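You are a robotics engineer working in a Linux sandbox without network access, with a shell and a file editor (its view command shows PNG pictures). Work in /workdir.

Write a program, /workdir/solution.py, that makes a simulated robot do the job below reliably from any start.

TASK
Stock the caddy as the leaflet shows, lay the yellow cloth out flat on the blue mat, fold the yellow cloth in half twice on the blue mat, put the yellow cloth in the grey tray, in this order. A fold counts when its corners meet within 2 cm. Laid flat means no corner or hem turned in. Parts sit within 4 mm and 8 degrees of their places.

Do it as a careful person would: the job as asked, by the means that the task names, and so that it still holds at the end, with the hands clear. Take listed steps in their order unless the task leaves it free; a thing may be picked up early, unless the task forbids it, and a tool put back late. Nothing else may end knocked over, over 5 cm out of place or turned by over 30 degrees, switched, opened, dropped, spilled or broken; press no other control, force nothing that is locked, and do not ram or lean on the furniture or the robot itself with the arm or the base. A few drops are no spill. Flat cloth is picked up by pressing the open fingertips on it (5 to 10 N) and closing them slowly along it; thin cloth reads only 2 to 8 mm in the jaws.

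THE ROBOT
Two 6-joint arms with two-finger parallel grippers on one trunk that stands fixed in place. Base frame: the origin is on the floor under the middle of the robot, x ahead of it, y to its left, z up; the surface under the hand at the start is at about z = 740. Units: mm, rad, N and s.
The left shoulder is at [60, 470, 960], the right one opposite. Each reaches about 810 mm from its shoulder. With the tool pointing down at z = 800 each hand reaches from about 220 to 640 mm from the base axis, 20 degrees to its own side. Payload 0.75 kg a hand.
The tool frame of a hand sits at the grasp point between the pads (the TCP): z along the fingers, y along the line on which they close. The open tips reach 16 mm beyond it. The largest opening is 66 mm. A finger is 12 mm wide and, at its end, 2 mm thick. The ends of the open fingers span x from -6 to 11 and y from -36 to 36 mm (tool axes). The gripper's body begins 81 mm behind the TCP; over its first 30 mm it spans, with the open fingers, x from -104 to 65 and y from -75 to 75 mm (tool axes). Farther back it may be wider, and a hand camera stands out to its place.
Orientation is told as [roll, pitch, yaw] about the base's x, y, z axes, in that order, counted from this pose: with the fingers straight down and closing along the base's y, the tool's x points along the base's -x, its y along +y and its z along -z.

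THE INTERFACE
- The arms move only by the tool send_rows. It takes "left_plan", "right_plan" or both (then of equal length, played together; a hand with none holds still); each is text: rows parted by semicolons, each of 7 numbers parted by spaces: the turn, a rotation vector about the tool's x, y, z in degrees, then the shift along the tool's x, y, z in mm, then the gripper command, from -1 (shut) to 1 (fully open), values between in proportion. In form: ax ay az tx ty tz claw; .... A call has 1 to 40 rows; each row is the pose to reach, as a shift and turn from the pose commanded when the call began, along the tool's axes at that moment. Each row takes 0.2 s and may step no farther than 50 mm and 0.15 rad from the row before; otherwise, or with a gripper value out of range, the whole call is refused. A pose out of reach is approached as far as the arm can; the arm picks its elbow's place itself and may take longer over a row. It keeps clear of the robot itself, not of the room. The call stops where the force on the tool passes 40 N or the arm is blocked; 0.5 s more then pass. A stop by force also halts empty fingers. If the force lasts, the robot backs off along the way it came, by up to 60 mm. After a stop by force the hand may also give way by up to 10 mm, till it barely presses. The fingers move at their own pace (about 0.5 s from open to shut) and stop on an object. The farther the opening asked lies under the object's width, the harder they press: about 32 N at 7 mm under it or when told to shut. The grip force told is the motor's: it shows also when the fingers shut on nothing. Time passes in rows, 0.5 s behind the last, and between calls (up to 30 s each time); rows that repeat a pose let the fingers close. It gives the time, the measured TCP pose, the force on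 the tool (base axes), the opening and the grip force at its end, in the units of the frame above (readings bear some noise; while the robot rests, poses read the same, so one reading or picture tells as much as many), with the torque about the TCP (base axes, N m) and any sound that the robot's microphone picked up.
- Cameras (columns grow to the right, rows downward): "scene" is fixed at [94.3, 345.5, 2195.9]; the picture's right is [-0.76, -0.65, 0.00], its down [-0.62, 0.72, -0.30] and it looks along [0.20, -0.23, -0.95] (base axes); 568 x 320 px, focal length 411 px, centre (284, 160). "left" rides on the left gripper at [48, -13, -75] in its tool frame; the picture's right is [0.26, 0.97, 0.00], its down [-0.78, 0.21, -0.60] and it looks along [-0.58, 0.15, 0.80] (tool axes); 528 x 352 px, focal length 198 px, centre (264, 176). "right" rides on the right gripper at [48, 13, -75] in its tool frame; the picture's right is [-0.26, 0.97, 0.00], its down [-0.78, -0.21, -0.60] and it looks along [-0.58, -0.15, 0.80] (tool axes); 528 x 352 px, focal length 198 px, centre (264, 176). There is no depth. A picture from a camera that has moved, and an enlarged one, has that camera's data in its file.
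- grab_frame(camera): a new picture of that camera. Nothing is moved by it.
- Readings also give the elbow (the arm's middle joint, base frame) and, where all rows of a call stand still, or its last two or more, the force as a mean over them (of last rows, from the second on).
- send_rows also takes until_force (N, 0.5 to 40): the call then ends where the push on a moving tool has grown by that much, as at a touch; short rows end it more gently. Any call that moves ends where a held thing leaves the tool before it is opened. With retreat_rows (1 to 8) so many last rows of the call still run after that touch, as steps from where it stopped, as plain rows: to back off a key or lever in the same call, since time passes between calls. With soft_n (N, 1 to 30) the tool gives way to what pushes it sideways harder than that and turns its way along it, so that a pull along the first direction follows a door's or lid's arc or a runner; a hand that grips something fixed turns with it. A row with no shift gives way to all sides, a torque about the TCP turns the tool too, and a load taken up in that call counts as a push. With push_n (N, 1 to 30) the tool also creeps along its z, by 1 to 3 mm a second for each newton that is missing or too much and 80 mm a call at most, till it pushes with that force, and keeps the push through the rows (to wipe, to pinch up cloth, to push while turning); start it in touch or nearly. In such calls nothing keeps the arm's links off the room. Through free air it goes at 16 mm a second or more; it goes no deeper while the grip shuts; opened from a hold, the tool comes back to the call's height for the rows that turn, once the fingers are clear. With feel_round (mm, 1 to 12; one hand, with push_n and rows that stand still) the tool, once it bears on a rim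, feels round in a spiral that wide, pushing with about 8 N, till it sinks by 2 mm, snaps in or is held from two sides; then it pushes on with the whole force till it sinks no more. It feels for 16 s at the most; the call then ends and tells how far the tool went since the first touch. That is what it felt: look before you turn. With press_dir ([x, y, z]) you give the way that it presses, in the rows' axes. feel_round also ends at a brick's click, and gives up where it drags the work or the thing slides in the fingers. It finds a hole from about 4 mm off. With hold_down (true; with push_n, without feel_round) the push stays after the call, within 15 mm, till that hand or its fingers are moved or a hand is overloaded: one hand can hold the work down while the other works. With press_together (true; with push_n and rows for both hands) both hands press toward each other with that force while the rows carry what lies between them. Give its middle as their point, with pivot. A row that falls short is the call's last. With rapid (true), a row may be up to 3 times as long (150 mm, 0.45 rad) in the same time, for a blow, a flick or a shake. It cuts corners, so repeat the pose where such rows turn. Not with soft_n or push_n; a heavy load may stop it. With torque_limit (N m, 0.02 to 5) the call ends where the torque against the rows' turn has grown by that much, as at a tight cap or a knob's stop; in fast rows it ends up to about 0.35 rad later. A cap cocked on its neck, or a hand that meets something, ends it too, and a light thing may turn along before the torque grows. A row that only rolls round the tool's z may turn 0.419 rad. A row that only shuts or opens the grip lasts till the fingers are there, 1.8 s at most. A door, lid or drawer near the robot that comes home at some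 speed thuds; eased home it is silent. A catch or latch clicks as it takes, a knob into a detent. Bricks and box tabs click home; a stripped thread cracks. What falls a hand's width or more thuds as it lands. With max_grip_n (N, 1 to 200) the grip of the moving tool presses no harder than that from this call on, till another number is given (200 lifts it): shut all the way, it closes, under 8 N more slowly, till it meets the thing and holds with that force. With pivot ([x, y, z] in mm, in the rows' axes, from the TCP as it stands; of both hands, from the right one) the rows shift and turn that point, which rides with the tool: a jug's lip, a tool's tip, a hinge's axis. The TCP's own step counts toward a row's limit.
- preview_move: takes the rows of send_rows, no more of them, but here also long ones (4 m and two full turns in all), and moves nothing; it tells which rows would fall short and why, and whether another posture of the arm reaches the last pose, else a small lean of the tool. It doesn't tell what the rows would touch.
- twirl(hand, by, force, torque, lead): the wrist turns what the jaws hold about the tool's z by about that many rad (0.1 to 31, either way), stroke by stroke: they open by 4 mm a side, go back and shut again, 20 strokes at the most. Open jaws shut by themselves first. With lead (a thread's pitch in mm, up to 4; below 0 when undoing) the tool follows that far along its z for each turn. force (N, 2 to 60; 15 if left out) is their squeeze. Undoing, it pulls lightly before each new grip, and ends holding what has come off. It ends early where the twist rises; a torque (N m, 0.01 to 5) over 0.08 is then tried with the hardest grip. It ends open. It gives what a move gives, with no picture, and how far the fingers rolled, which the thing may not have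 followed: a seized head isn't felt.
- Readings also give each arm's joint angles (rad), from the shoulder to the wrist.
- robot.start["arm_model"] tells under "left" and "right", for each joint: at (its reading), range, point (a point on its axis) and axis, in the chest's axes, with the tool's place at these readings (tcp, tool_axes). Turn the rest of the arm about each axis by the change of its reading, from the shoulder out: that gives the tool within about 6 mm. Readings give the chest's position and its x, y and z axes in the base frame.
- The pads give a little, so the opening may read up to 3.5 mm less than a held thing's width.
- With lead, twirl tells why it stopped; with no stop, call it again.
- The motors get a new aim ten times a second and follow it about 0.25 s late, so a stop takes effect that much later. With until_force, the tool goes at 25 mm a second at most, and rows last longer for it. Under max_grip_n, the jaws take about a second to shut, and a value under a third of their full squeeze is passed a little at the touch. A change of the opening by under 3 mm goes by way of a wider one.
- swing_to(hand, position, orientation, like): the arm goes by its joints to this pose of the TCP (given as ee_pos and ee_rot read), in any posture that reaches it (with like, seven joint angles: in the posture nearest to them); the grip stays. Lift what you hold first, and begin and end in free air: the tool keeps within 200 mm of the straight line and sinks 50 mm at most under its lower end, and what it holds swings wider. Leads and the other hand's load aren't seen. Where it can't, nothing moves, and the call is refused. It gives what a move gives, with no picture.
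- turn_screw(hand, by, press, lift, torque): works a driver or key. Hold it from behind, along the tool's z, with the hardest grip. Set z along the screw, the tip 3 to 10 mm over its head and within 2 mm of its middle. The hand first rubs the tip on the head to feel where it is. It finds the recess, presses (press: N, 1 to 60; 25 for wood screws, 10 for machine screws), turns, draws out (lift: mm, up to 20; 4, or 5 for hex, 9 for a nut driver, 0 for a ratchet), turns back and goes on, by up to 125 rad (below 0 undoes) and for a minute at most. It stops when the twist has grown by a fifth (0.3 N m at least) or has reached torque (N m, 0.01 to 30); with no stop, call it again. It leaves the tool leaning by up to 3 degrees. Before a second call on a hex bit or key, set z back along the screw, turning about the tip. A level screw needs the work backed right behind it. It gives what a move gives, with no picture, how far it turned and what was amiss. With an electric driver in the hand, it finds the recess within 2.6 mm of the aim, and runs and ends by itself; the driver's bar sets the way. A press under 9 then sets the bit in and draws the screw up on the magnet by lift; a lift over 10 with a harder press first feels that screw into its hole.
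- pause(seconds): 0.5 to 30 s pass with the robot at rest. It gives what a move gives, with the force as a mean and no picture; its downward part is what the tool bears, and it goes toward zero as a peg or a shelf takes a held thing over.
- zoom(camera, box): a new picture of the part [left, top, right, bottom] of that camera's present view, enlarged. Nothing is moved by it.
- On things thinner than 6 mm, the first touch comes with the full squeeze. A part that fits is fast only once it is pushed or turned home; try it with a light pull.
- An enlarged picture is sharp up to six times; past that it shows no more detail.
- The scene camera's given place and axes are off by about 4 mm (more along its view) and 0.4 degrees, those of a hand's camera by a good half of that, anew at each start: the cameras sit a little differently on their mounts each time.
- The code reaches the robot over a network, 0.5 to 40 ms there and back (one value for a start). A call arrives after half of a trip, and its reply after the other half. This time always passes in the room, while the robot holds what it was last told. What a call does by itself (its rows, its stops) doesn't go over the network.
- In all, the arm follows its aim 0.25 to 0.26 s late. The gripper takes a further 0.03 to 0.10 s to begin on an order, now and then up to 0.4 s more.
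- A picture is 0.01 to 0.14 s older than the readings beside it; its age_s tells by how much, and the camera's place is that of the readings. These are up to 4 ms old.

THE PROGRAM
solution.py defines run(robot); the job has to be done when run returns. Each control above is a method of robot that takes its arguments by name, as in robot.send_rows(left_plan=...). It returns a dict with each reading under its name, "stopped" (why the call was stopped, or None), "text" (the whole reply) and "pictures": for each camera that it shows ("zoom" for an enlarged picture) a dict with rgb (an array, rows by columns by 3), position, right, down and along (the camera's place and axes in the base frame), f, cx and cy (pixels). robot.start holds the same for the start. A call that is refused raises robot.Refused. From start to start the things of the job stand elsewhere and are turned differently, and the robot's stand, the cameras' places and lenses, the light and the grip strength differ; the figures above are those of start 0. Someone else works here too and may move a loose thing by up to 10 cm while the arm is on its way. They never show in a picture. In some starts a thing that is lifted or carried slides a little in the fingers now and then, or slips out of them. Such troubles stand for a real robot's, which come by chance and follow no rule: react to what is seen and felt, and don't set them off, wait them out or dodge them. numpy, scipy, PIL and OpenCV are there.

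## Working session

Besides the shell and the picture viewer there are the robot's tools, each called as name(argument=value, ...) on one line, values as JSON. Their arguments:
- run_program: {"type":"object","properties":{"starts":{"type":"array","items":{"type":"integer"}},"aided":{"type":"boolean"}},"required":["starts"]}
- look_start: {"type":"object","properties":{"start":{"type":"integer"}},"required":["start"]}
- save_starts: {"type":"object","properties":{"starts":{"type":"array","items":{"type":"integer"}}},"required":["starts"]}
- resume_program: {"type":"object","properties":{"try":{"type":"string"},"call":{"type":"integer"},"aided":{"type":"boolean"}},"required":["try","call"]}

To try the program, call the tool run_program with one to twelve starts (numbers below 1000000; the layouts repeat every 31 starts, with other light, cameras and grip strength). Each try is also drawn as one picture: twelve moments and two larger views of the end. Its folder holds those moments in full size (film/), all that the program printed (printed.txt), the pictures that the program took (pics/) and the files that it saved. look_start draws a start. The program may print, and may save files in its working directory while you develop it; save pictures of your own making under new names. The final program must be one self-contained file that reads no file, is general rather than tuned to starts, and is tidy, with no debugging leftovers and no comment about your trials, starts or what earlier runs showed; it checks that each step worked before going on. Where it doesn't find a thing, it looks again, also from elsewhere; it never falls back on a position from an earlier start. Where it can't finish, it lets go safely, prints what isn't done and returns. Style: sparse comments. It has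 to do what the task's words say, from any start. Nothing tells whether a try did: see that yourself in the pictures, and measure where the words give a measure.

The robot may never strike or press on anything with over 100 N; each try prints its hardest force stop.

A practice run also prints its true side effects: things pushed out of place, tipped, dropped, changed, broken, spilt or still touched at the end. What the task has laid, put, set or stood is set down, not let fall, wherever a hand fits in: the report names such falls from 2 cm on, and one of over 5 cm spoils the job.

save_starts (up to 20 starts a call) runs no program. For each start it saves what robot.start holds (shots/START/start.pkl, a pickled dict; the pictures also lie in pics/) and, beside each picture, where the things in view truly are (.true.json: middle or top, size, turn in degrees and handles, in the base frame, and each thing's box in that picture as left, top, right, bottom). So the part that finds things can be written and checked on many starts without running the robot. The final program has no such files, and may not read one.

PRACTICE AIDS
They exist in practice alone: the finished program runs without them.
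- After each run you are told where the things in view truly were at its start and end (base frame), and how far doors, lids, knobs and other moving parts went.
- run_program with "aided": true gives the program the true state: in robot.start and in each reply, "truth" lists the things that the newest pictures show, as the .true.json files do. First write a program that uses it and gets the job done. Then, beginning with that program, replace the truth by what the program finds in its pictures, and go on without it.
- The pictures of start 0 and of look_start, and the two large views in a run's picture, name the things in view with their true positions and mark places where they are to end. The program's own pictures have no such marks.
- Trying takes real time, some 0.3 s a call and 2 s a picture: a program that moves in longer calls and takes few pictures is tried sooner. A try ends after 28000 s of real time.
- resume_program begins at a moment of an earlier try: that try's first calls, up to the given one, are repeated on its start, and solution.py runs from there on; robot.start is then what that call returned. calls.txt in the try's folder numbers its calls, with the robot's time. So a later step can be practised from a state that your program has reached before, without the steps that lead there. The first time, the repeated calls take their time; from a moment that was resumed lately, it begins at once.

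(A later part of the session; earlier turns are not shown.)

View /workdir/v/a.png

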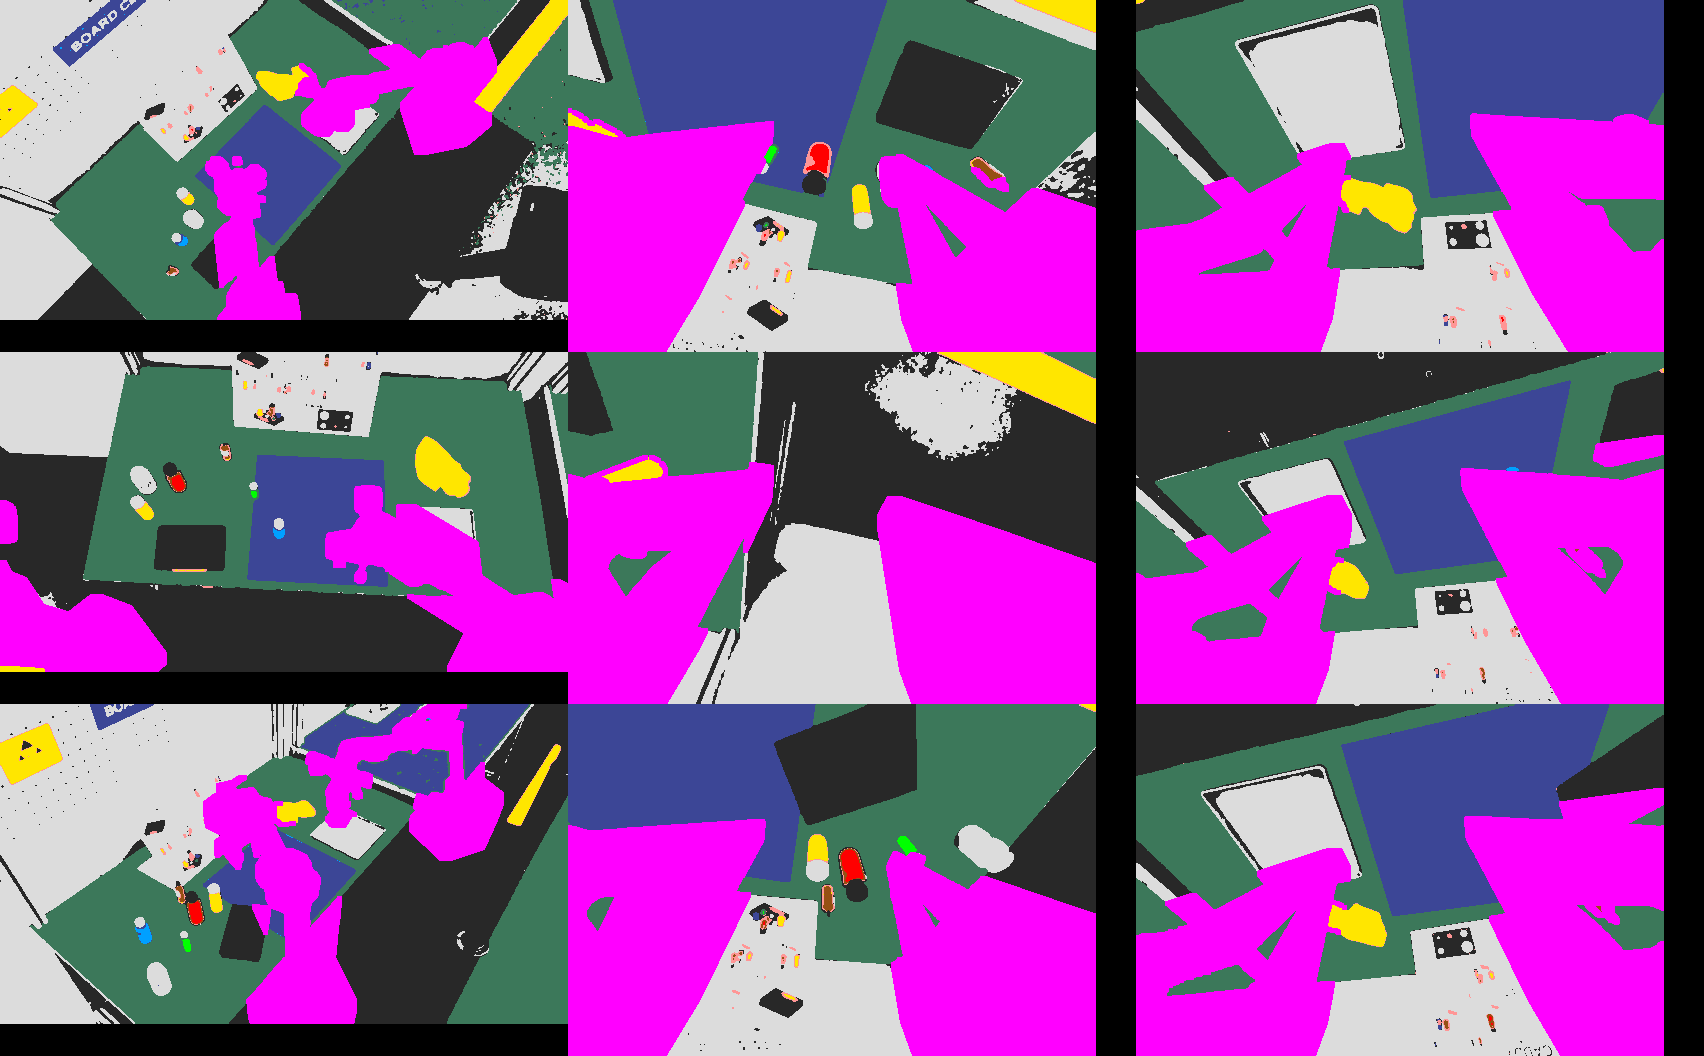

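```bash
cd /workdir && ls && wc -l src/*.py && cat build.sh
```

```text
__pycache__
an1.py
an2.py
an2b.py
an3.py
an3b.py
an4.py
an5.py
an6.py
an7.py
build.sh
cal1.pkl
dev.py
last.sh
lib.py
mont.py
pics
runs
shots
solution.py
src
start0
v
  339 src/core.py
   27 src/core0.py
   20 src/exp1.py
   18 src/exp2.py
   33 src/expl.py
   79 src/job.py
   30 src/logger.py
  476 src/vision.py
 1022 total
#!/bin/bash
cd /workdir; cat src/core.py src/vision.py src/job.py $(ls src/stock.py src/cloth.py 2>/dev/null | sort -r) src/logger.py src/$1.py > solution.py; python3 -m py_compile solution.py; date
```

```bash
cd /workdir && cat src/core.py
```

```text
"""Stock the cleaning caddy, then spread, fold and tray the yellow cloth."""
import functools
import itertools

import cv2
import numpy as np
from scipy.optimize import least_squares
from scipy.spatial.transform import Rotation

HANDS = ('left', 'right')
UP = np.array([0., 0., 1.])
TABLE = 740.
MAT_TOP = TABLE + 2
OPEN = 66.
TIP = 16.


class Failed(Exception):
    pass


# ---------------------------------------------------------------- geometry

def norm(v):
    return np.linalg.norm(v, axis=-1)


def unit(v):
    v = np.asarray(v, float)
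    return v / (norm(v)[..., None] + 1e-12)


def at(xy, z):
    return np.array([xy[0], xy[1], z], float)


def heading(v):
    return np.arctan2(v[1], v[0])


def toward(angle):
    return np.array([np.cos(angle), np.sin(angle)])


def perp(v):
    return np.array([-v[1], v[0]])


def wrap(angle, period=2 * np.pi):
    return (angle + period / 2) % period - period / 2


def rot(x, y=None, z=None):
    return cv2.Rodrigues(np.array(x if y is None else [x, y, z], float))[0]


def rotvec(R):
    return Rotation.from_matrix(R).as_rotvec()


def pose(p=(0, 0, 0), R=np.eye(3)):
    T = np.eye(4)
    T[:3, :3], T[:3, 3] = R, p
    return T


def nudge(x):
    return pose(x[:3], rot(x[3:6]))


def inv(T):
    return pose(-T[:3, :3].T @ T[:3, 3], T[:3, :3].T)


def apply(T, X):
    return np.asarray(X, float) @ T[:3, :3].T + T[:3, 3]


def shifted(T, d):
    return pose(T[:3, 3] + d, T[:3, :3])


def blend(A, B, t):
    turn = rotvec(A[:3, :3].T @ B[:3, :3])
    return pose(A[:3, 3] + t * (B[:3, 3] - A[:3, 3]), A[:3, :3] @ rot(t * turn))


def tips(T):
    return T[:3, 3] + TIP * T[:3, 2]


def camera_pose(picture):
    axes = np.array([picture['right'], picture['down'], picture['along']]).T
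    return pose(picture['position'], Rotation.from_matrix(axes).as_matrix())


# ---------------------------------------------------------------- arms

UPPER = np.array([59.55, 0., 300.])
FORE = 300.
WRIST = 199.8
FLANGE = np.array([[0., 0., 1.], [0., 1., 0.], [-1., 0., 0.]])
DOWN = np.diag([-1., 1., -1.])
REACH = 590.
FRICTION = np.array([.002, .011, .008, .001, .003, .001])


def block(low, high, counts):
    """Points through a solid between two rectangles, each given as (z, x0, x1, y0, y1)."""
    u, v, w = (g.ravel() for g in np.meshgrid(*[np.linspace(0, 1, n) for n in counts]))
    z, x0, x1, y0, y1 = np.outer(low, 1 - w) + np.outer(high, w)
    return np.c_[x0 + u * (x1 - x0), y0 + v * (y1 - y0), z]


@functools.lru_cache(None)
def hand_shape(side, gap):
    """Convex pieces of a hand in its tool frame; the first two are the fingers' ends."""
    g, cam = gap / 2, -13 if side == 'left' else 13
    end = block((TIP, -6, 6, g, g + 2), (-45, -29, 29, g + 5, g + 27), (4, 2, 7))
    root = block((-45, -29, 29, g + 5, g + 27), (-72, -24, 24, g + 5, g + 28), (4, 2, 3))
    return [end, end * [1, -1, 1], root, root * [1, -1, 1],
            block((-72, -22, 22, -75, 75), (-97, -22, 22, -75, 75), (4, 11, 2)),
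            block((-73, 22, 66, cam - 11, cam + 11), (-96, 22, 66, cam - 11, cam + 11), (4, 3, 2)),
            block((-103, -105, -28, -24, 24), (-148, -105, -28, -24, 24), (6, 4, 3)),
            block((-97, -30, 30, -28, 28), (-225, -30, 30, -32, 32), (3, 3, 6))]


class Arm:
    """Kinematics of one arm, as its motors read it and as it truly stands."""

    def __init__(self, side, model, chest):
        self.side = side
        self.shoulder = np.array(model['point'][1]) + np.round(chest)
        self.limits = np.delete(np.array(model['range']), 2, 0)
        self.error = np.zeros(21)
        self.mount = None
        self.read = self.aim = self.goal = None
        self.gap = self.opening = OPEN
        self.way = np.zeros(6)
        self.trim = np.zeros(6)

    def elbow(self, q):
        return self.shoulder + rot(0, 0, q[0]) @ rot(0, q[1], 0) @ UPPER

    def forward(self, q):
        R = rot(0, 0, q[0]) @ rot(0, q[1], 0)
        p = self.shoulder + R @ UPPER
        R = R @ rot(0, q[2] - np.pi / 2, 0) @ rot(q[3], 0, 0)
        p = p + R[:, 0] * FORE
        R = R @ rot(0, q[4], 0) @ rot(q[5], 0, 0)
        return pose(p + R[:, 0] * WRIST, R @ FLANGE)

    def joints(self, T):
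        w = T[:3, 3] - WRIST * T[:3, 2] - self.shoulder
        upper = norm(UPPER)
        d = np.clip(norm(w), 50, upper + FORE - 1)
        slope = np.arctan2(norm(w[:2]), w[2])
        a = slope - np.arccos((upper ** 2 + d * d - FORE ** 2) / (2 * upper * d))
        b = slope + np.arccos((FORE ** 2 + d * d - upper ** 2) / (2 * FORE * d))
        a -= np.arctan2(UPPER[0], UPPER[2])
        M = (rot(0, 0, heading(w)) @ rot(0, b - np.pi / 2, 0)).T @ T[:3, :3] @ FLANGE.T
        return np.array([heading(w), a, b - a, np.arctan2(M[1, 0], -M[2, 0]),
                         np.arccos(np.clip(M[0, 0], -1, 1)), np.arctan2(M[0, 1], M[0, 2])])

    def reaches(self, T, spare=0.):
        q = self.joints(T)
        return (norm(T[:3, 3] - WRIST * T[:3, 2] - self.shoulder) < REACH + 3 - spare
                and q[4] > .15 and abs(q[3]) < 1.9
                and (q > self.limits[:, 0] + .15).all() and (q < self.limits[:, 1] - .15).all())

    def true_pose(self, q, error=None):
        e = self.error if error is None else error
        base = pose(self.shoulder) @ nudge(e[6:12]) @ pose(-self.shoulder)
        bend = e[12:15] * np.sin([q[1] + .2, q[1] + q[2], q[1] + q[2] + q[4]])
        return base @ self.forward(q + e[:6] + [0, bend[0], bend[1], 0, bend[2], 0])

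    def camera_on_tool(self, error=None):
        e = self.error if error is None else error
        return self.mount @ nudge(e[15:21])

    def joints_for(self, T):
        guess = T
        for _ in range(4):
            q = self.joints(guess)
            guess = self.forward(q) @ inv(self.true_pose(q)) @ T
        return self.joints(guess)

    @property
    def q(self):
        return self.joints(self.read)

    @property
    def tool(self):
        return self.true_pose(self.q)

    def shape(self, q, gap):
        """Convex pieces of hand and arm in the base frame."""
        T = self.true_pose(q)
        pieces = [apply(T, piece) for piece in hand_shape(self.side, round(gap))]
        chain = [T[:3, 3] - WRIST * T[:3, 2], self.elbow(q),
                 self.shoulder + rot(0, 0, q[0]) @ rot(0, q[1], 0) @ (UPPER * UP),
                 self.shoulder, at(self.shoulder, TABLE + 60)]
        for a, b, r in zip(chain, chain[1:], (32, 45, 35, 75)):
            along, across = unit(b - a), at(perp(toward(q[0])), 0)
            frame = pose(a, np.c_[np.cross(across, along), across, along])
            pieces.append(apply(frame, block((-20, -r, r, -r - 14, r + 14),
                                             (norm(b - a) + 20, -r, r, -r - 14, r + 14), (2, 3, 7))))
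        return pieces

    def lead(self, q, way):
        """How far the motors must aim past q to beat gravity and friction."""
        out = np.sin(q[1] + .2)
        sag = np.array([0, -.007 - .016 * out, -.008 * np.sin(q[1] + q[2]), 0, 0, 0])
        return sag + way * FRICTION * [1, .5 + out, 1, 1, 1, 1] + self.trim

    def bearing(self, p):
        return heading(np.asarray(p)[:2] - self.shoulder[:2])

    def pointing(self, p, yaw=None, lean=0., length=WRIST):
        """Tool at p, fingers down, leaning outward by at least `lean` and as far as reach needs."""
        b = self.bearing(p)
        R = rot(0, 0, b if yaw is None else yaw) @ DOWN
        axis = at(-perp(toward(b)), 0)
        while lean < 1.2 and norm(p - length * (rot(lean * axis) @ R)[:, 2] - self.shoulder) > REACH:
            lean += .01
        return pose(p, rot(lean * axis) @ R)

    def tips_at(self, p, yaw=None, lean=0.):
        """As pointing, for the point between the fingertips."""
        T = self.pointing(p, yaw, lean, WRIST + TIP)
        return shifted(T, -TIP * T[:3, 2])

    def route(self, A, B):
        """A straight way from A to B on which the wrist stays within its range."""
        qa, qb = self.joints(A), self.joints(B)
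        n = int(max(norm(B[:3, 3] - A[:3, 3]) / 40, abs(qb - qa).max() / .22)) + 1
        way = []
        for t in np.arange(1, n) / n:
            T = pose(blend(A, B, t)[:3, 3], self.forward(qa + t * (qb - qa))[:3, :3])
            w = T[:3, 3] - WRIST * T[:3, 2] - self.shoulder
            way.append(shifted(T, -unit(w * [1, 1, 0]) * max(0, norm(w) - REACH)))
        return way + [B]


class Body:
    """The robot's controls in terms of true tool poses."""

    def __init__(self, robot):
        self.robot = robot
        start = robot.start
        self.arms = {h: Arm(h, start['arm_model'][h], start['chest position']) for h in HANDS}
        self.left, self.right = self.arms['left'], self.arms['right']
        self.take(start)
        for arm in self.arms.values():
            arm.aim = arm.goal = arm.read
            arm.mount = inv(arm.read) @ camera_pose(start['pictures'][arm.side])

    def take(self, reply):
        self.reply = reply
        for h, arm in self.arms.items():
            R = Rotation.from_euler('xyz', reply[h + '_ee_rot']).as_matrix() @ DOWN
            arm.read = pose(reply[h + '_ee_pos'], R)
            arm.gap = reply[h + '_finger_gap']
            arm.force = np.array(reply.get(h + '_mean force', reply[h + '_contact_force']))

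    def swing(self, arm, T):
        q = arm.joints_for(T)
        arm.way = np.sign(q - arm.q)
        arm.trim[:] = 0
        aim = arm.forward(q + arm.lead(q, arm.way))
        sign = -1 if arm.side == 'left' else 1
        self.take(self.robot.swing_to(
            hand=arm.side, position=aim[:3, 3].tolist(),
            orientation=Rotation.from_matrix(aim[:3, :3] @ DOWN).as_euler('xyz').tolist(),
            like=np.insert(q * [sign, 1, 1, sign, 1, sign], 2, 0).tolist()))
        arm.aim, arm.goal = aim, T

    def play(self, rows, **options):
        """rows: for each arm a list of (aimed pose, opening). True if all of them ran."""
        count = len(next(iter(rows.values())))
        for first in range(0, count, 40):
            plans = {}
            for arm, steps in rows.items():
                lines = []
                for T, opening in steps[first:first + 40]:
                    D = inv(arm.aim) @ T
                    numbers = [*np.degrees(rotvec(D[:3, :3])), *D[:3, 3], 2 * opening / OPEN - 1]
                    lines.append(' '.join('%.3f' % v for v in numbers))
                plans[arm.side + '_plan'] = '; '.join(lines)
            self.take(self.robot.send_rows(**plans, **options))
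            for arm, steps in rows.items():
                arm.aim, arm.opening = steps[first:first + 40][-1]
            if self.reply['stopped'] or 'out of reach' in self.reply['text']:
                for arm in rows:
                    arm.aim, arm.goal = arm.read, arm.tool
                return False
        return True

    def follow(self, paths, speed=150., opening=None, rest=0, **options):
        """Lead the arms together through their lists of poses."""
        rows = {arm: [] for arm in paths}
        last = {arm: (arm.goal, arm.q) for arm in paths}
        for k in range(len(next(iter(paths.values())))):
            moves = [inv(last[arm][0]) @ path[k] for arm, path in paths.items()]
            n = max(max(norm(D[:3, 3]) / (.2 * speed), norm(rotvec(D[:3, :3])) / .12) for D in moves)
            n = max(1, int(np.ceil(n)))
            for arm, path in paths.items():
                begin, before = last[arm]
                for i in range(1, n + 1):
                    q = arm.joints_for(blend(begin, path[k], i / n))
                    arm.way = np.clip(arm.way + (q - before) / .001, -1, 1)
                    rows[arm].append(arm.forward(q + arm.lead(q, arm.way)))
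                    before = q
                last[arm] = path[k], before
        rows = self.within_limits(rows)
        for arm, aims in rows.items():
            arm.goal = paths[arm][-1]
            rows[arm] = [(T, arm.opening if opening is None else opening) for T in aims + aims[-1:] * rest]
        return self.play(rows, **options)

    @staticmethod
    def within_limits(rows):
        fine = {arm: [arm.aim] for arm in rows}
        for aims in zip(*rows.values()):
            steps = [inv(fine[arm][-1]) @ T for arm, T in zip(rows, aims)]
            n = 1 + int(max(max(norm(D[:3, 3]) / 49, norm(rotvec(D[:3, :3])) / .145) for D in steps))
            for arm, T in zip(rows, aims):
                begin = fine[arm][-1]
                fine[arm] += [blend(begin, T, i / n) for i in range(1, n + 1)]
        return {arm: aims[1:] for arm, aims in fine.items()}

    def move(self, arm, *poses, **options):
        return self.follow({arm: poses}, **options)

    def jaws(self, arms, opening, steps=1, rest=0, **options):
        rows = {arm: [(arm.aim, w) for w in np.linspace(arm.opening, opening, steps + 1)[1:]]
                + [(arm.aim, opening)] * rest for arm in arms}
        return self.play(rows, **options)
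```

```bash
cd /workdir && cat src/vision.py
```

```text
# ---------------------------------------------------------------- pictures

BENCH, MAT, DARK, PALE, RED, BLUE, YELLOW, BROWN, GREEN, OTHER = (1 << k for k in range(10))
ANY = 1023
GROUND = BENCH | MAT


def colour_classes(rgb):
    logs = np.log(rgb + 8)
    a, b = logs[..., 0] - logs[..., 1], logs[..., 2] - logs[..., 1]
    light = rgb.mean(-1)
    grey = (abs(a - .01) < .19) & (abs(b + .04) < .2)
    rules = [(light < 22, DARK), (a > .78 - .35 * np.minimum(b + .3, 0), RED), ((a > .34) & (b < -.12) & (b > -1.1), BROWN),
             ((a > -.1) & (b < -.42), YELLOW), ((a < -.3) & (b < -.41), GREEN),
             ((a < -.39) & (b > .2), BLUE), ((a < .05) & (b > .16), MAT),
             ((a < -.18), BENCH), (grey & (light < 98), DARK), (grey, PALE)]
    return np.select([r for r, _ in rules], [c for _, c in rules], OTHER).astype(np.uint16)


class View:
    """A picture with its colours balanced and classed; what the robot hides has class 0."""

    def __init__(self, world, camera, picture):
        self.world, self.arm = world, world.body.arms.get(camera)
        self.f, self.centre = picture['f'], np.array([picture['cx'], picture['cy']])
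        self.told = camera_pose(picture)
        if self.arm:
            self.q = self.arm.joints(self.told @ inv(self.arm.mount))
        rgb = cv2.GaussianBlur(np.asarray(picture['rgb'], np.float32), (0, 0), .7)
        r, g, b = rgb.transpose(2, 0, 1)
        samples = [((g > 1.3 * r) & (g < 1.95 * r) & (g > 1.04 * b) & (b > 1.06 * r), (78, 120, 98)),
                   ((b > 1.3 * g) & (b < 2 * g) & (g > r) & (g < 1.5 * r) & (b > 50), (69, 82, 128))]
        seen, colour = max(samples, key=lambda s: s[0].sum())
        if seen.sum() > 3000:
            world.gains[camera] = np.float32(colour / np.median(rgb[seen], 0))
        self.rgb = rgb * world.gains.get(camera, 1)
        self.size = np.array(rgb.shape[1::-1])
        self.colours = colour_classes(self.rgb)
        self.classes = self.colours * ~self.robot_mask()

    def robot_mask(self):
        mask = np.zeros(self.rgb.shape[:2], np.uint8)
        into = inv(self.pose())
        for arm in self.world.body.arms.values():
            pieces = arm.shape(self.q, arm.gap)[:4] if arm is self.arm else arm.shape(arm.q, arm.gap)
            for piece in pieces:
                X = apply(into, piece)
                if (X[:, 2] > 8).sum() > 2:
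                    cv2.fillConvexPoly(mask, cv2.convexHull(np.int32(self.pixels(X[X[:, 2] > 8]))), 1)
        spread = int(self.f * (.03 if self.arm else .01))
        near = cv2.dilate(mask, np.ones((2 * spread + 1,) * 2, np.uint8))
        dark = cv2.dilate(np.uint8(self.colours & (DARK | PALE | OTHER) > 0) * near, np.ones((5, 5), np.uint8))
        return dark > 0

    def pose(self, x=None):
        x = self.world.x if x is None else x
        if not self.arm:
            return self.told @ nudge(x[SCENE])
        error = x[ARM[self.arm.side]]
        return self.arm.true_pose(self.q, error) @ self.arm.camera_on_tool(error)

    def pixels(self, X):
        return X[..., :2] / np.maximum(X[..., 2:], 1) * self.f + self.centre - .5

    def project(self, X):
        return self.pixels(apply(inv(self.pose()), X))

    def on_plane(self, uv, z):
        C = self.pose()
        d = (np.asarray(uv, float) + .5 - self.centre) / self.f
        d = d @ C[:3, :2].T + C[:3, 2]
        return C[:3, 3] + d * ((z - C[2, 3]) / np.minimum(d[..., 2:], -1e-3))

    def read(self, image, uv):
        """The image at these pixels, 0 outside it."""
        flat = np.clip(uv, -9, 9000).astype(np.float32).reshape(-1, 2)
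        rows = np.resize(flat, (-(-len(flat) // 4096), 4096, 2))
        out = cv2.remap(image, rows, None, cv2.INTER_LINEAR if image.dtype == np.float32 else cv2.INTER_NEAREST)
        return out.reshape(-1, *image.shape[2:])[:len(flat)].reshape(uv.shape[:-1] + image.shape[2:])

    def find_edges(self, uv, normal, reach, inner, outer):
        """How far along each normal the picture passes from an inner to an outer class."""
        s = np.arange(-np.ceil(reach.max()) - 3, np.ceil(reach.max()) + 3.1, .5)
        line = uv[:, None] + s[:, None] * normal[:, None]
        rgb, classes = self.read(self.rgb, line), self.read(self.classes, line)
        fits = (classes[:, :-10] & inner[:, None] > 0) & (classes[:, 10:] & outer[:, None] > 0)
        step = rgb[:, 6:-4] - rgb[:, 4:-6]
        shade = (inner & outer > 0)[:, None]
        strength = np.where(shade, np.maximum(-step.sum(-1), 0) / 1.7, norm(step))
        fits &= ~shade | (rgb[:, 10:].sum(-1) < .88 * rgb[:, :-10].sum(-1))
        s = s[5:-5]
        rated = strength * fits * (abs(s) <= reach[:, None]) * (1 - .3 * abs(s) / reach[:, None])
        best = rated.argmax(1)
        near = np.clip(best[:, None] + np.arange(-3, 4), 0, len(s) - 1)
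        weights = np.take_along_axis(strength, near, 1) ** 2 + 1e-9
        return (weights * s[near]).sum(1) / weights.sum(1), rated.max(1) > 3.5


# ---------------------------------------------------------------- things

def ring(count):
    return np.c_[toward(np.arange(count) * 2 * np.pi / count).T, np.zeros(count)]


def outline(half, spacing):
    """Points on a rectangle's sides and their outward normals."""
    points, normals = [], []
    for out in ring(4).round():
        side = np.cross(UP, out)
        length = abs(side[:2]) @ half - 5
        for t in np.linspace(-length, length, int(2 * length / spacing) + 2):
            points.append(out * at(half, 0) + t * side)
            normals.append(out)
    return np.array(points), np.array(normals)


def edge_set(X, out, inner, outer, along=None):
    along = np.cross(UP, out) if along is None else along
    return [np.broadcast_to(v, np.shape(X)) for v in (X, along, out)] + \
        [np.broadcast_to(v, len(X)) for v in (inner, outer)]


class Thing:
    """A rigid thing whose frame lies in the middle of its foot."""
    yaws = np.zeros(1)
    grid = 6.
    slack = (6, 6, .01, 1e-4, 1e-4, .05)

    def __init__(self, name):
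        self.name = name
        self.base = self.slot = self.world = self.holder = None

    def local(self, x=None):
        return self.base @ nudge((self.world.x if x is None else x)[self.slot])

    @property
    def pose(self):
        return self.holder.tool @ self.local() if self.holder else self.local()

    @property
    def xy(self):
        return self.pose[:2, 3]

    @property
    def yaw(self):
        return heading(self.pose[:, 0])

    def bonus(self, view, place):
        return 0.

    def hides(self, eye, X):
        return np.zeros(len(X), bool)


class Slab(Thing):
    def __init__(self, name, size, colour, around, period):
        super().__init__(name)
        self.half, self.height = np.array(size[:2]) / 2, size[2]
        self.colour, self.around = colour, around
        self.yaws = np.arange(-period / 2, period / 2, np.pi / 36)

    def probes(self):
        X, out = outline(self.half, self.half[0] / 2.5)
        top = self.height * UP
        return [(np.vstack([top, X - 7 * out + top, X[::3] / 2 + top]), self.colour),
                (X + 9 * out + top, ANY & ~self.colour)]

    def edges(self, eye):
        X, out = outline(self.half, self.half[0] / 22)
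        X[:, 2] = np.where(((eye - X) * out).sum(1) > 0, 0, self.height)
        return [edge_set(X, out, self.colour, self.around)]

    def distance(self, X):
        d = np.c_[abs(X[:, :2]) - self.half, X[:, 2] - self.height]
        return norm(np.maximum(d, 0)) + np.minimum(d.max(1), 0)


class Caddy(Slab):
    FLOOR = 6.
    slack = (6, 6, 1, .008, .008, .06)

    def __init__(self, parts):
        super().__init__('caddy', (190, 124, 34), DARK, GROUND, 2 * np.pi)
        self.parts = parts

    def rims(self, count, margin=0.):
        out = ring(count)
        free = [p for p in self.parts if not p.stocked]
        X = [at(p.hole, self.height) + out * (p.bore + margin) for p in free]
        return np.reshape(X, (-1, 3)), np.tile(-out, (len(free), 1))

    def bonus(self, view, place):
        if all(p.stocked for p in self.parts):
            return 0.
        light = view.rgb.mean(-1) * (view.classes & (DARK | PALE) > 0)
        top, hole = (view.read(light, place(self.rims(6, margin)[0])) for margin in (5, -5))
        return (np.clip(3 * (top - hole) / (top + 1), -1, 1) * (top > 0) * (hole > 0)).mean(-1)

    def edges(self, eye):
        return super().edges(eye) + [edge_set(*self.rims(32), DARK | PALE, DARK)]

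    def hides(self, eye, X):
        t = (self.height - eye[2]) / np.minimum(X[:, 2] - eye[2], -1)
        return (X[:, 2] < self.height - 1) & (abs(eye[:2] + t[:, None] * (X - eye)[:, :2]) < self.half).all(1)

    def seat(self, part):
        return apply(self.pose, at(part.hole, self.FLOOR))


class Leaflet(Thing):
    """A card folded like a tent; its x axis points from the printed side to the back."""
    HALF, HEIGHT = np.array([96., 210.]), 265.
    yaws = np.arange(-.5, .51, .05)
    grid = 8.

    def face(self, across, up):
        return np.array([[self.HALF[0] * (z / self.HEIGHT - 1), y, z] for z in up for y in across])

    def probes(self):
        across = np.linspace(-200, 200, 7)
        return [(np.vstack([self.face([0], [8]), self.face(across, [8]), self.face([-203, 203], [40, 80, 120])]), PALE),
                (np.vstack([self.face(across, [0]) - [9, 0, 0], self.face([-222, 222], [3, 25, 50])]), ANY & ~PALE)]

    def distance(self, X):
        slope = unit([self.HEIGHT, self.HALF[0]])
        d = np.c_[(abs(X[:, 0]) - self.HALF[0]) * slope[0] + X[:, 2] * slope[1],
                  abs(X[:, 1]) - self.HALF[1], X[:, 2] - self.HEIGHT]
        return norm(np.maximum(d, 0)) + np.minimum(d.max(1), 0) - 8


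class Part(Thing):
    """A container, given by its profile of (height, radius), and its hole in the caddy."""
    grid = 4.
    slack = (5, 5, .3, .002, .002, 1e-4)

    def __init__(self, name, profile, cap_from, colour, cap_colour, grip_at, hole, bore):
        super().__init__(name)
        self.levels, self.radii = np.array(profile, float).T
        self.radius, self.height = self.radii[0], self.levels[-1]
        self.cap_from, self.colour, self.cap_colour = cap_from, colour, cap_colour
        self.grip_at, self.hole, self.bore = grip_at, np.array(hole, float), bore
        self.stocked = False

    def radius_at(self, z):
        return np.interp(z, self.levels, self.radii)

    def probes(self):
        r, heights = self.radius, self.levels[1] * np.array([.5, .15, .8])
        return [(np.array([[r * np.cos(a), r * np.sin(a), z] for z in heights for a in (0, -.7, .7)]), self.colour),
                (np.array([[0, s * (r + 7), z] for z in heights for s in (-1, 1)] + [[r + 8, 0, 0]]), ANY & ~self.colour),
                (np.array([[0, s * self.radii[-1] / 2, self.height - 5] for s in (-1, 0, 1)]), self.cap_colour)]

    def crosses(self, eye, X, before):
        """Whether the sight lines to X meet the part, before X or anywhere."""
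        d = X - eye
        middle = (at((0, 0), self.height / 2) - eye) @ d.T / norm(d) ** 2
        t = middle[:, None] + np.linspace(-.6, .6, 101) * self.height / norm(d)[:, None]
        P = eye + t[..., None] * d[:, None]
        inside = (P[..., 2] > 0) & (P[..., 2] < self.height) & (norm(P[..., :2]) < self.radius_at(P[..., 2]))
        return (inside & ((t < 1) | (not before))).any(1)

    def hides(self, eye, X):
        return self.crosses(eye, X, True)

    def edges(self, eye):
        sets = []
        z = np.arange(2, self.height - 1, 3.)
        r = self.radius_at(z)
        straight = abs(self.radius_at(z + 1.5) - self.radius_at(z - 1.5)) < .05
        z, r = z[straight], r[straight]
        for side in (-1, 1):
            out = np.c_[toward(heading(eye) + side * np.arccos(np.minimum(r / norm(eye[:2]), 1))).T, 0 * z]
            sets.append((out * r[:, None] + np.outer(z, UP), out, 0 * out + UP))
        for z, r in zip(self.levels, self.radii):
            out = ring(48 if z == 0 else 28)
            sets.append((out * r + z * UP, out, np.cross(UP, out)))
        X, out, along = (np.vstack(v) for v in zip(*sets))
        on = ~self.crosses(eye, X + .6 * out, False)
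        colour = np.where(X[:, 2] > self.cap_from, self.cap_colour, self.colour)
        sets = [edge_set(X[on], out[on], colour[on], ANY & ~colour[on], along[on])]
        if not self.colour & self.cap_colour:
            out = ring(28)
            X = out * self.radius_at(self.cap_from + .2) + self.cap_from * UP
            on = (unit(eye - X) * out).sum(1) > .15
            sets.append(edge_set(X[on], UP, self.colour, self.cap_colour, np.cross(UP, out[on])))
        return sets

    def distance(self, X):
        d = np.stack([norm(X[:, :2])[:, None] - self.radii[1:], X[:, 2:] - self.levels[1:]], -1)
        return (norm(np.maximum(d, 0)) + np.minimum(d.max(-1), 0)).min(1)


def leaflet_parts():
    """The parts in the leaflet's order."""
    return [
        Part('alcohol dispenser', [(0, 26), (68, 26), (78, 17), (84, 17), (98, 21)], 78, PALE, PALE | DARK, 57, (-60, 27), 26.8),
        Part('flux remover can', [(0, 21), (98, 21), (120, 21), (125, 15)], 98, RED, DARK, 84, (7, 28), 21.8),
        Part('lacquer bottle', [(0, 19), (66, 19), (74, 13), (92, 13)], 74, BLUE, PALE, 56, (66, 28), 19.7),
        Part('swab tube', [(0, 16.5), (92, 16.5), (92.1, 17), (104, 17)], 92, YELLOW, PALE, 78, (-60, -36), 17.3),
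        Part('flux bottle', [(0, 13.5), (64, 13.5), (73, 7.5), (88, 7.5), (100, 2.5)], 73, BROWN, DARK, 54, (7, -35), 14.3),
        Part('solder tube', [(0, 10.5), (68, 10.5), (68.1, 11), (80, 11)], 68, GREEN, PALE | DARK, 59, (66, -35), 11.3)]


# ---------------------------------------------------------------- what stands where

SCENE, SHAKE = slice(0, 6), slice(6, 12)
ARM = {'left': slice(12, 33), 'right': slice(33, 54)}
ARM_SPREAD = [.02, .012, .012, .045, .035, .05] + [4] * 3 + [.005] * 3 + [.004] * 3 + [1.8] * 3 + [.004] * 3
WORK_AREA = (200, 900), (-640, 700)


class World:
    """One Kalman filter over the places of things and the errors of arms and cameras."""

    def __init__(self, body):
        self.body, self.gains = body, {}
        self.parts = leaflet_parts()
        self.caddy = Caddy(self.parts)
        self.mat = Slab('blue mat', (390, 390, 2), MAT, BENCH, np.pi / 2)
        self.tray = Slab('grey tray', (215, 215, 20), PALE, GROUND, np.pi / 2)
        self.leaflet = Leaflet('leaflet')
        self.things = [self.mat, self.tray, self.leaflet, self.caddy] + self.parts
        self.x = np.zeros(54 + 6 * len(self.things))
        self.P = np.eye(len(self.x))
        self.forget(SCENE, [4, 4, 8, .007, .007, .007])
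        for k, thing in enumerate(self.things):
            thing.world, thing.slot = self, slice(54 + 6 * k, 60 + 6 * k)
        for side, arm in body.arms.items():
            arm.error = self.x[ARM[side]]
            self.forget(ARM[side], ARM_SPREAD)
            self.tie_fingertips(arm)

    def forget(self, slot, spread):
        self.x[slot] = self.P[slot, :] = self.P[:, slot] = 0
        self.loosen(slot, spread)

    def loosen(self, slot, spread):
        self.P[slot, slot] += np.diag(np.square(spread))

    def put(self, thing, T, spread=None, holder=None):
        thing.base, thing.holder = T, holder
        self.forget(thing.slot, thing.slack if spread is None else spread)

    def tie_fingertips(self, arm):
        """However the joints err, the fingertips lie within some millimetres of their reading."""
        slot = ARM[arm.side]
        q = arm.joints(arm.pointing(at((420, arm.shoulder[1] / 3), TABLE + 100)))
        H = np.array([arm.true_pose(q, e)[:3, 3] - arm.forward(q)[:3, 3] for e in np.eye(21) * 1e-4]).T / 1e-4
        P = self.P[slot, slot]
        P -= P @ H.T @ np.linalg.solve(H @ P @ H.T + 25 * np.eye(3), H @ P)

    def look(self, camera):
        return View(self, camera, self.body.robot.grab_frame(camera=camera)['pictures'][camera])

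    def zoom(self, camera, points):
        """An enlarged picture that holds these points."""
        arm, whole = self.body.arms.get(camera), self.body.robot.start['pictures'][camera]
        C = arm.tool @ arm.camera_on_tool() if arm else camera_pose(whole) @ nudge(self.x[SCENE])
        size = np.array(whole['rgb'].shape[1::-1])
        X = apply(inv(C), points)
        uv = np.clip(X[:, :2] / np.maximum(X[:, 2:], 1) * whole['f'] + size / 2, 0, size)
        half = size / 2 * max((np.ptp(uv, axis=0) / size).max(), 1 / 6)
        if half[0] > .45 * size[0]:
            return self.look(camera)
        middle = np.clip((uv.min(0) + uv.max(0)) / 2, half, size - half)
        box = [int(round(v)) for v in (*(middle - half), *(middle + half))]
        return View(self, camera, self.body.robot.zoom(camera=camera, box=box)['pictures']['zoom'])

    def ground(self, xy, radius=0.):
        on_mat = self.mat.base is not None and \
            self.mat.distance(apply(inv(self.mat.pose), [at(xy, TABLE)]))[0] < radius / 2
        return MAT_TOP if on_mat else TABLE

    def rate(self, thing, views, xy, yaw):
        """How well the thing, standing at each of these places, explains the views, and how much of it shows."""
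        groups = thing.probes()
        hits, shown = np.zeros((2, len(groups), len(xy)))
        bonus = 0.
        for view in views:
            angle = heading((view.pose()[:2, 3] - xy).T) if isinstance(thing, Part) else yaw
            c, s = np.cos(angle)[:, None], np.sin(angle)[:, None]

            def place(X):
                return view.project(np.stack([xy[:, :1] + c * X[:, 0] - s * X[:, 1],
                                              xy[:, 1:] + s * X[:, 0] + c * X[:, 1], TABLE + X[:, 2] + 0 * c], -1))
            for k, (X, colour) in enumerate(groups):
                classes = view.read(view.classes, place(X))
                hits[k] += (classes & colour > 0).mean(1)
                shown[k] += (classes > 0).mean(1)
            bonus = bonus + thing.bonus(view, place)
        share = hits / (shown + .08)
        share[2:] = .5 + .5 * share[2:]
        return share.prod(0) * (1 + bonus / (shown[0] + .08)), shown[0]

    def search(self, thing, views, near=None, within=150.):
        """Put the thing where the views show it best; False if they do not show it."""
        xy = np.stack(np.meshgrid(*[np.arange(*r, thing.grid) for r in WORK_AREA]), -1).reshape(-1, 2)
        if near is not None:
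            xy = xy[norm(xy - near) < within]
        X, colour = thing.probes()[0]
        if not isinstance(thing, Leaflet):
            X = X * [0, 0, 1] if isinstance(thing, Part) else ring(8) * (thing.half.min() - 12) + X[0]
        classes = np.hstack([v.read(v.classes, v.project(np.c_[xy, np.full(len(xy), TABLE)][:, None] + X[:9])) for v in views])
        xy = xy[(classes & colour > 0).sum(1) > (.6 if isinstance(thing, Slab) else .25) * (classes > 0).sum(1) + 1]
        if not len(xy):
            return False
        scores = np.array([self.rate(thing, views, xy, np.full(len(xy), yaw))[0] for yaw in thing.yaws])
        turn, spot = np.unravel_index(scores.argmax(), scores.shape)
        note('search', thing.name, xy[spot], np.degrees(thing.yaws[turn]), scores.max(), len(xy))
        if scores.max() < .4:
            return False
        z = self.ground(xy[spot]) if isinstance(thing, Part) else TABLE
        self.put(thing, pose(at(xy[spot], z), rot(0, 0, thing.yaws[turn])))
        return True

    def seen_from(self, view, thing, x):
        """The thing's pose in the camera's frame under the state x."""
        T = thing.local(x)
        if thing.holder is view.arm is not None:
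            return inv(view.arm.camera_on_tool(x[ARM[view.arm.side]])) @ T
        return inv(view.pose(x) @ nudge(x[SHAKE])) @ T

    def visible_edges(self, view, thing, T):
        eye = inv(T)[:3, 3]
        X, along, out, inner, outer = (np.concatenate(v) for v in zip(*thing.edges(eye)))
        uv = view.pixels(apply(T, X))
        normal = unit((view.pixels(apply(T, X + .1 * along)) - uv)[:, ::-1] * [1, -1])
        normal *= np.sign(((view.pixels(apply(T, X + .1 * out)) - uv) * normal).sum(1))[:, None]
        shown = (view.read(view.classes, uv + 3 * normal) > 0) & (view.read(view.classes, uv - 3 * normal) > 0)
        shown &= apply(T, X)[:, 2] > 20
        for other in [self.caddy] + self.parts:
            if other is not thing and other.base is not None:
                into = inv(other.pose) @ thing.pose
                shown &= ~other.hides(apply(into, eye), apply(into, X))
        return X[shown], uv[shown], normal[shown], inner[shown], outer[shown]

    def fit(self, view, thing, least=.5):
        """Match the thing's edges and learn from them. None if too little of it shows."""
        self.forget(SHAKE, [.25] * 3 + [.0008] * 3)
        x, L = self.x.copy(), np.linalg.cholesky(self.P + 1e-12 * np.eye(len(self.x)))
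        used = np.r_[SHAKE, thing.slot, ARM[view.arm.side] if view.arm else SCENE]
        for shrink in (1, .5, .2, 0):
            T = self.seen_from(view, thing, x)
            X, uv, normal, inner, outer = self.visible_edges(view, thing, T)
            if len(X) < 20:
                return None
            H = np.zeros((len(X), len(x)))
            for k in used:
                moved = self.seen_from(view, thing, x + 1e-5 * (np.arange(len(x)) == k))
                H[:, k] = ((view.pixels(apply(moved, X)) - uv) * normal).sum(1) / 1e-5
            A = H @ L
            blur = np.hypot(.6, .3 * view.f / np.median(apply(T, X)[:, 2]))
            reach = np.minimum(2.5 * norm(A), 45) * shrink + 3.5 * blur
            offset, found = view.find_edges(uv, normal, reach, inner, outer)
            target, miss = offset + H @ (x - self.x), offset
            for scale in np.geomspace(reach.max() / 2, blur, 8):
                weight = found / (1 + (miss / scale / 1.5) ** 2) ** 2 / max(blur, scale / 2) ** 2 * min(1, 40 / len(X))
                info = np.eye(len(x)) + A.T @ (A * weight[:, None])
                y = np.linalg.solve(info, A.T @ (weight * target))
                miss = target - A @ y
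            x = self.x + L @ y
        good = found & (abs(miss) < 2.2 * blur)
        note('fit', thing.name, view.arm.side if view.arm else 'scene', good.sum(), '/', len(X), 'rms', float(np.sqrt(np.mean(miss[good] ** 2))) if good.any() else 0, 'y', norm(y), 'd', (x - self.x)[thing.slot] * [1, 1, 1, 57, 57, 57])
        self.debug = uv + normal * (offset - miss)[:, None], good  # DEV
        if good.mean() < least or norm(y) > 7:
            return False
        self.x[:] = x
        P = L @ np.linalg.solve(info, L.T)
        self.P = (P + P.T) / 2
        return True

    def clearance(self, X, ignore=()):
        """The least distance from these points to anything that stands on the bench."""
        return min([t.distance(apply(inv(t.pose), X)).min() for t in self.things[1:]
                    if t.base is not None and t not in ignore and not t.holder] + [999.])
```

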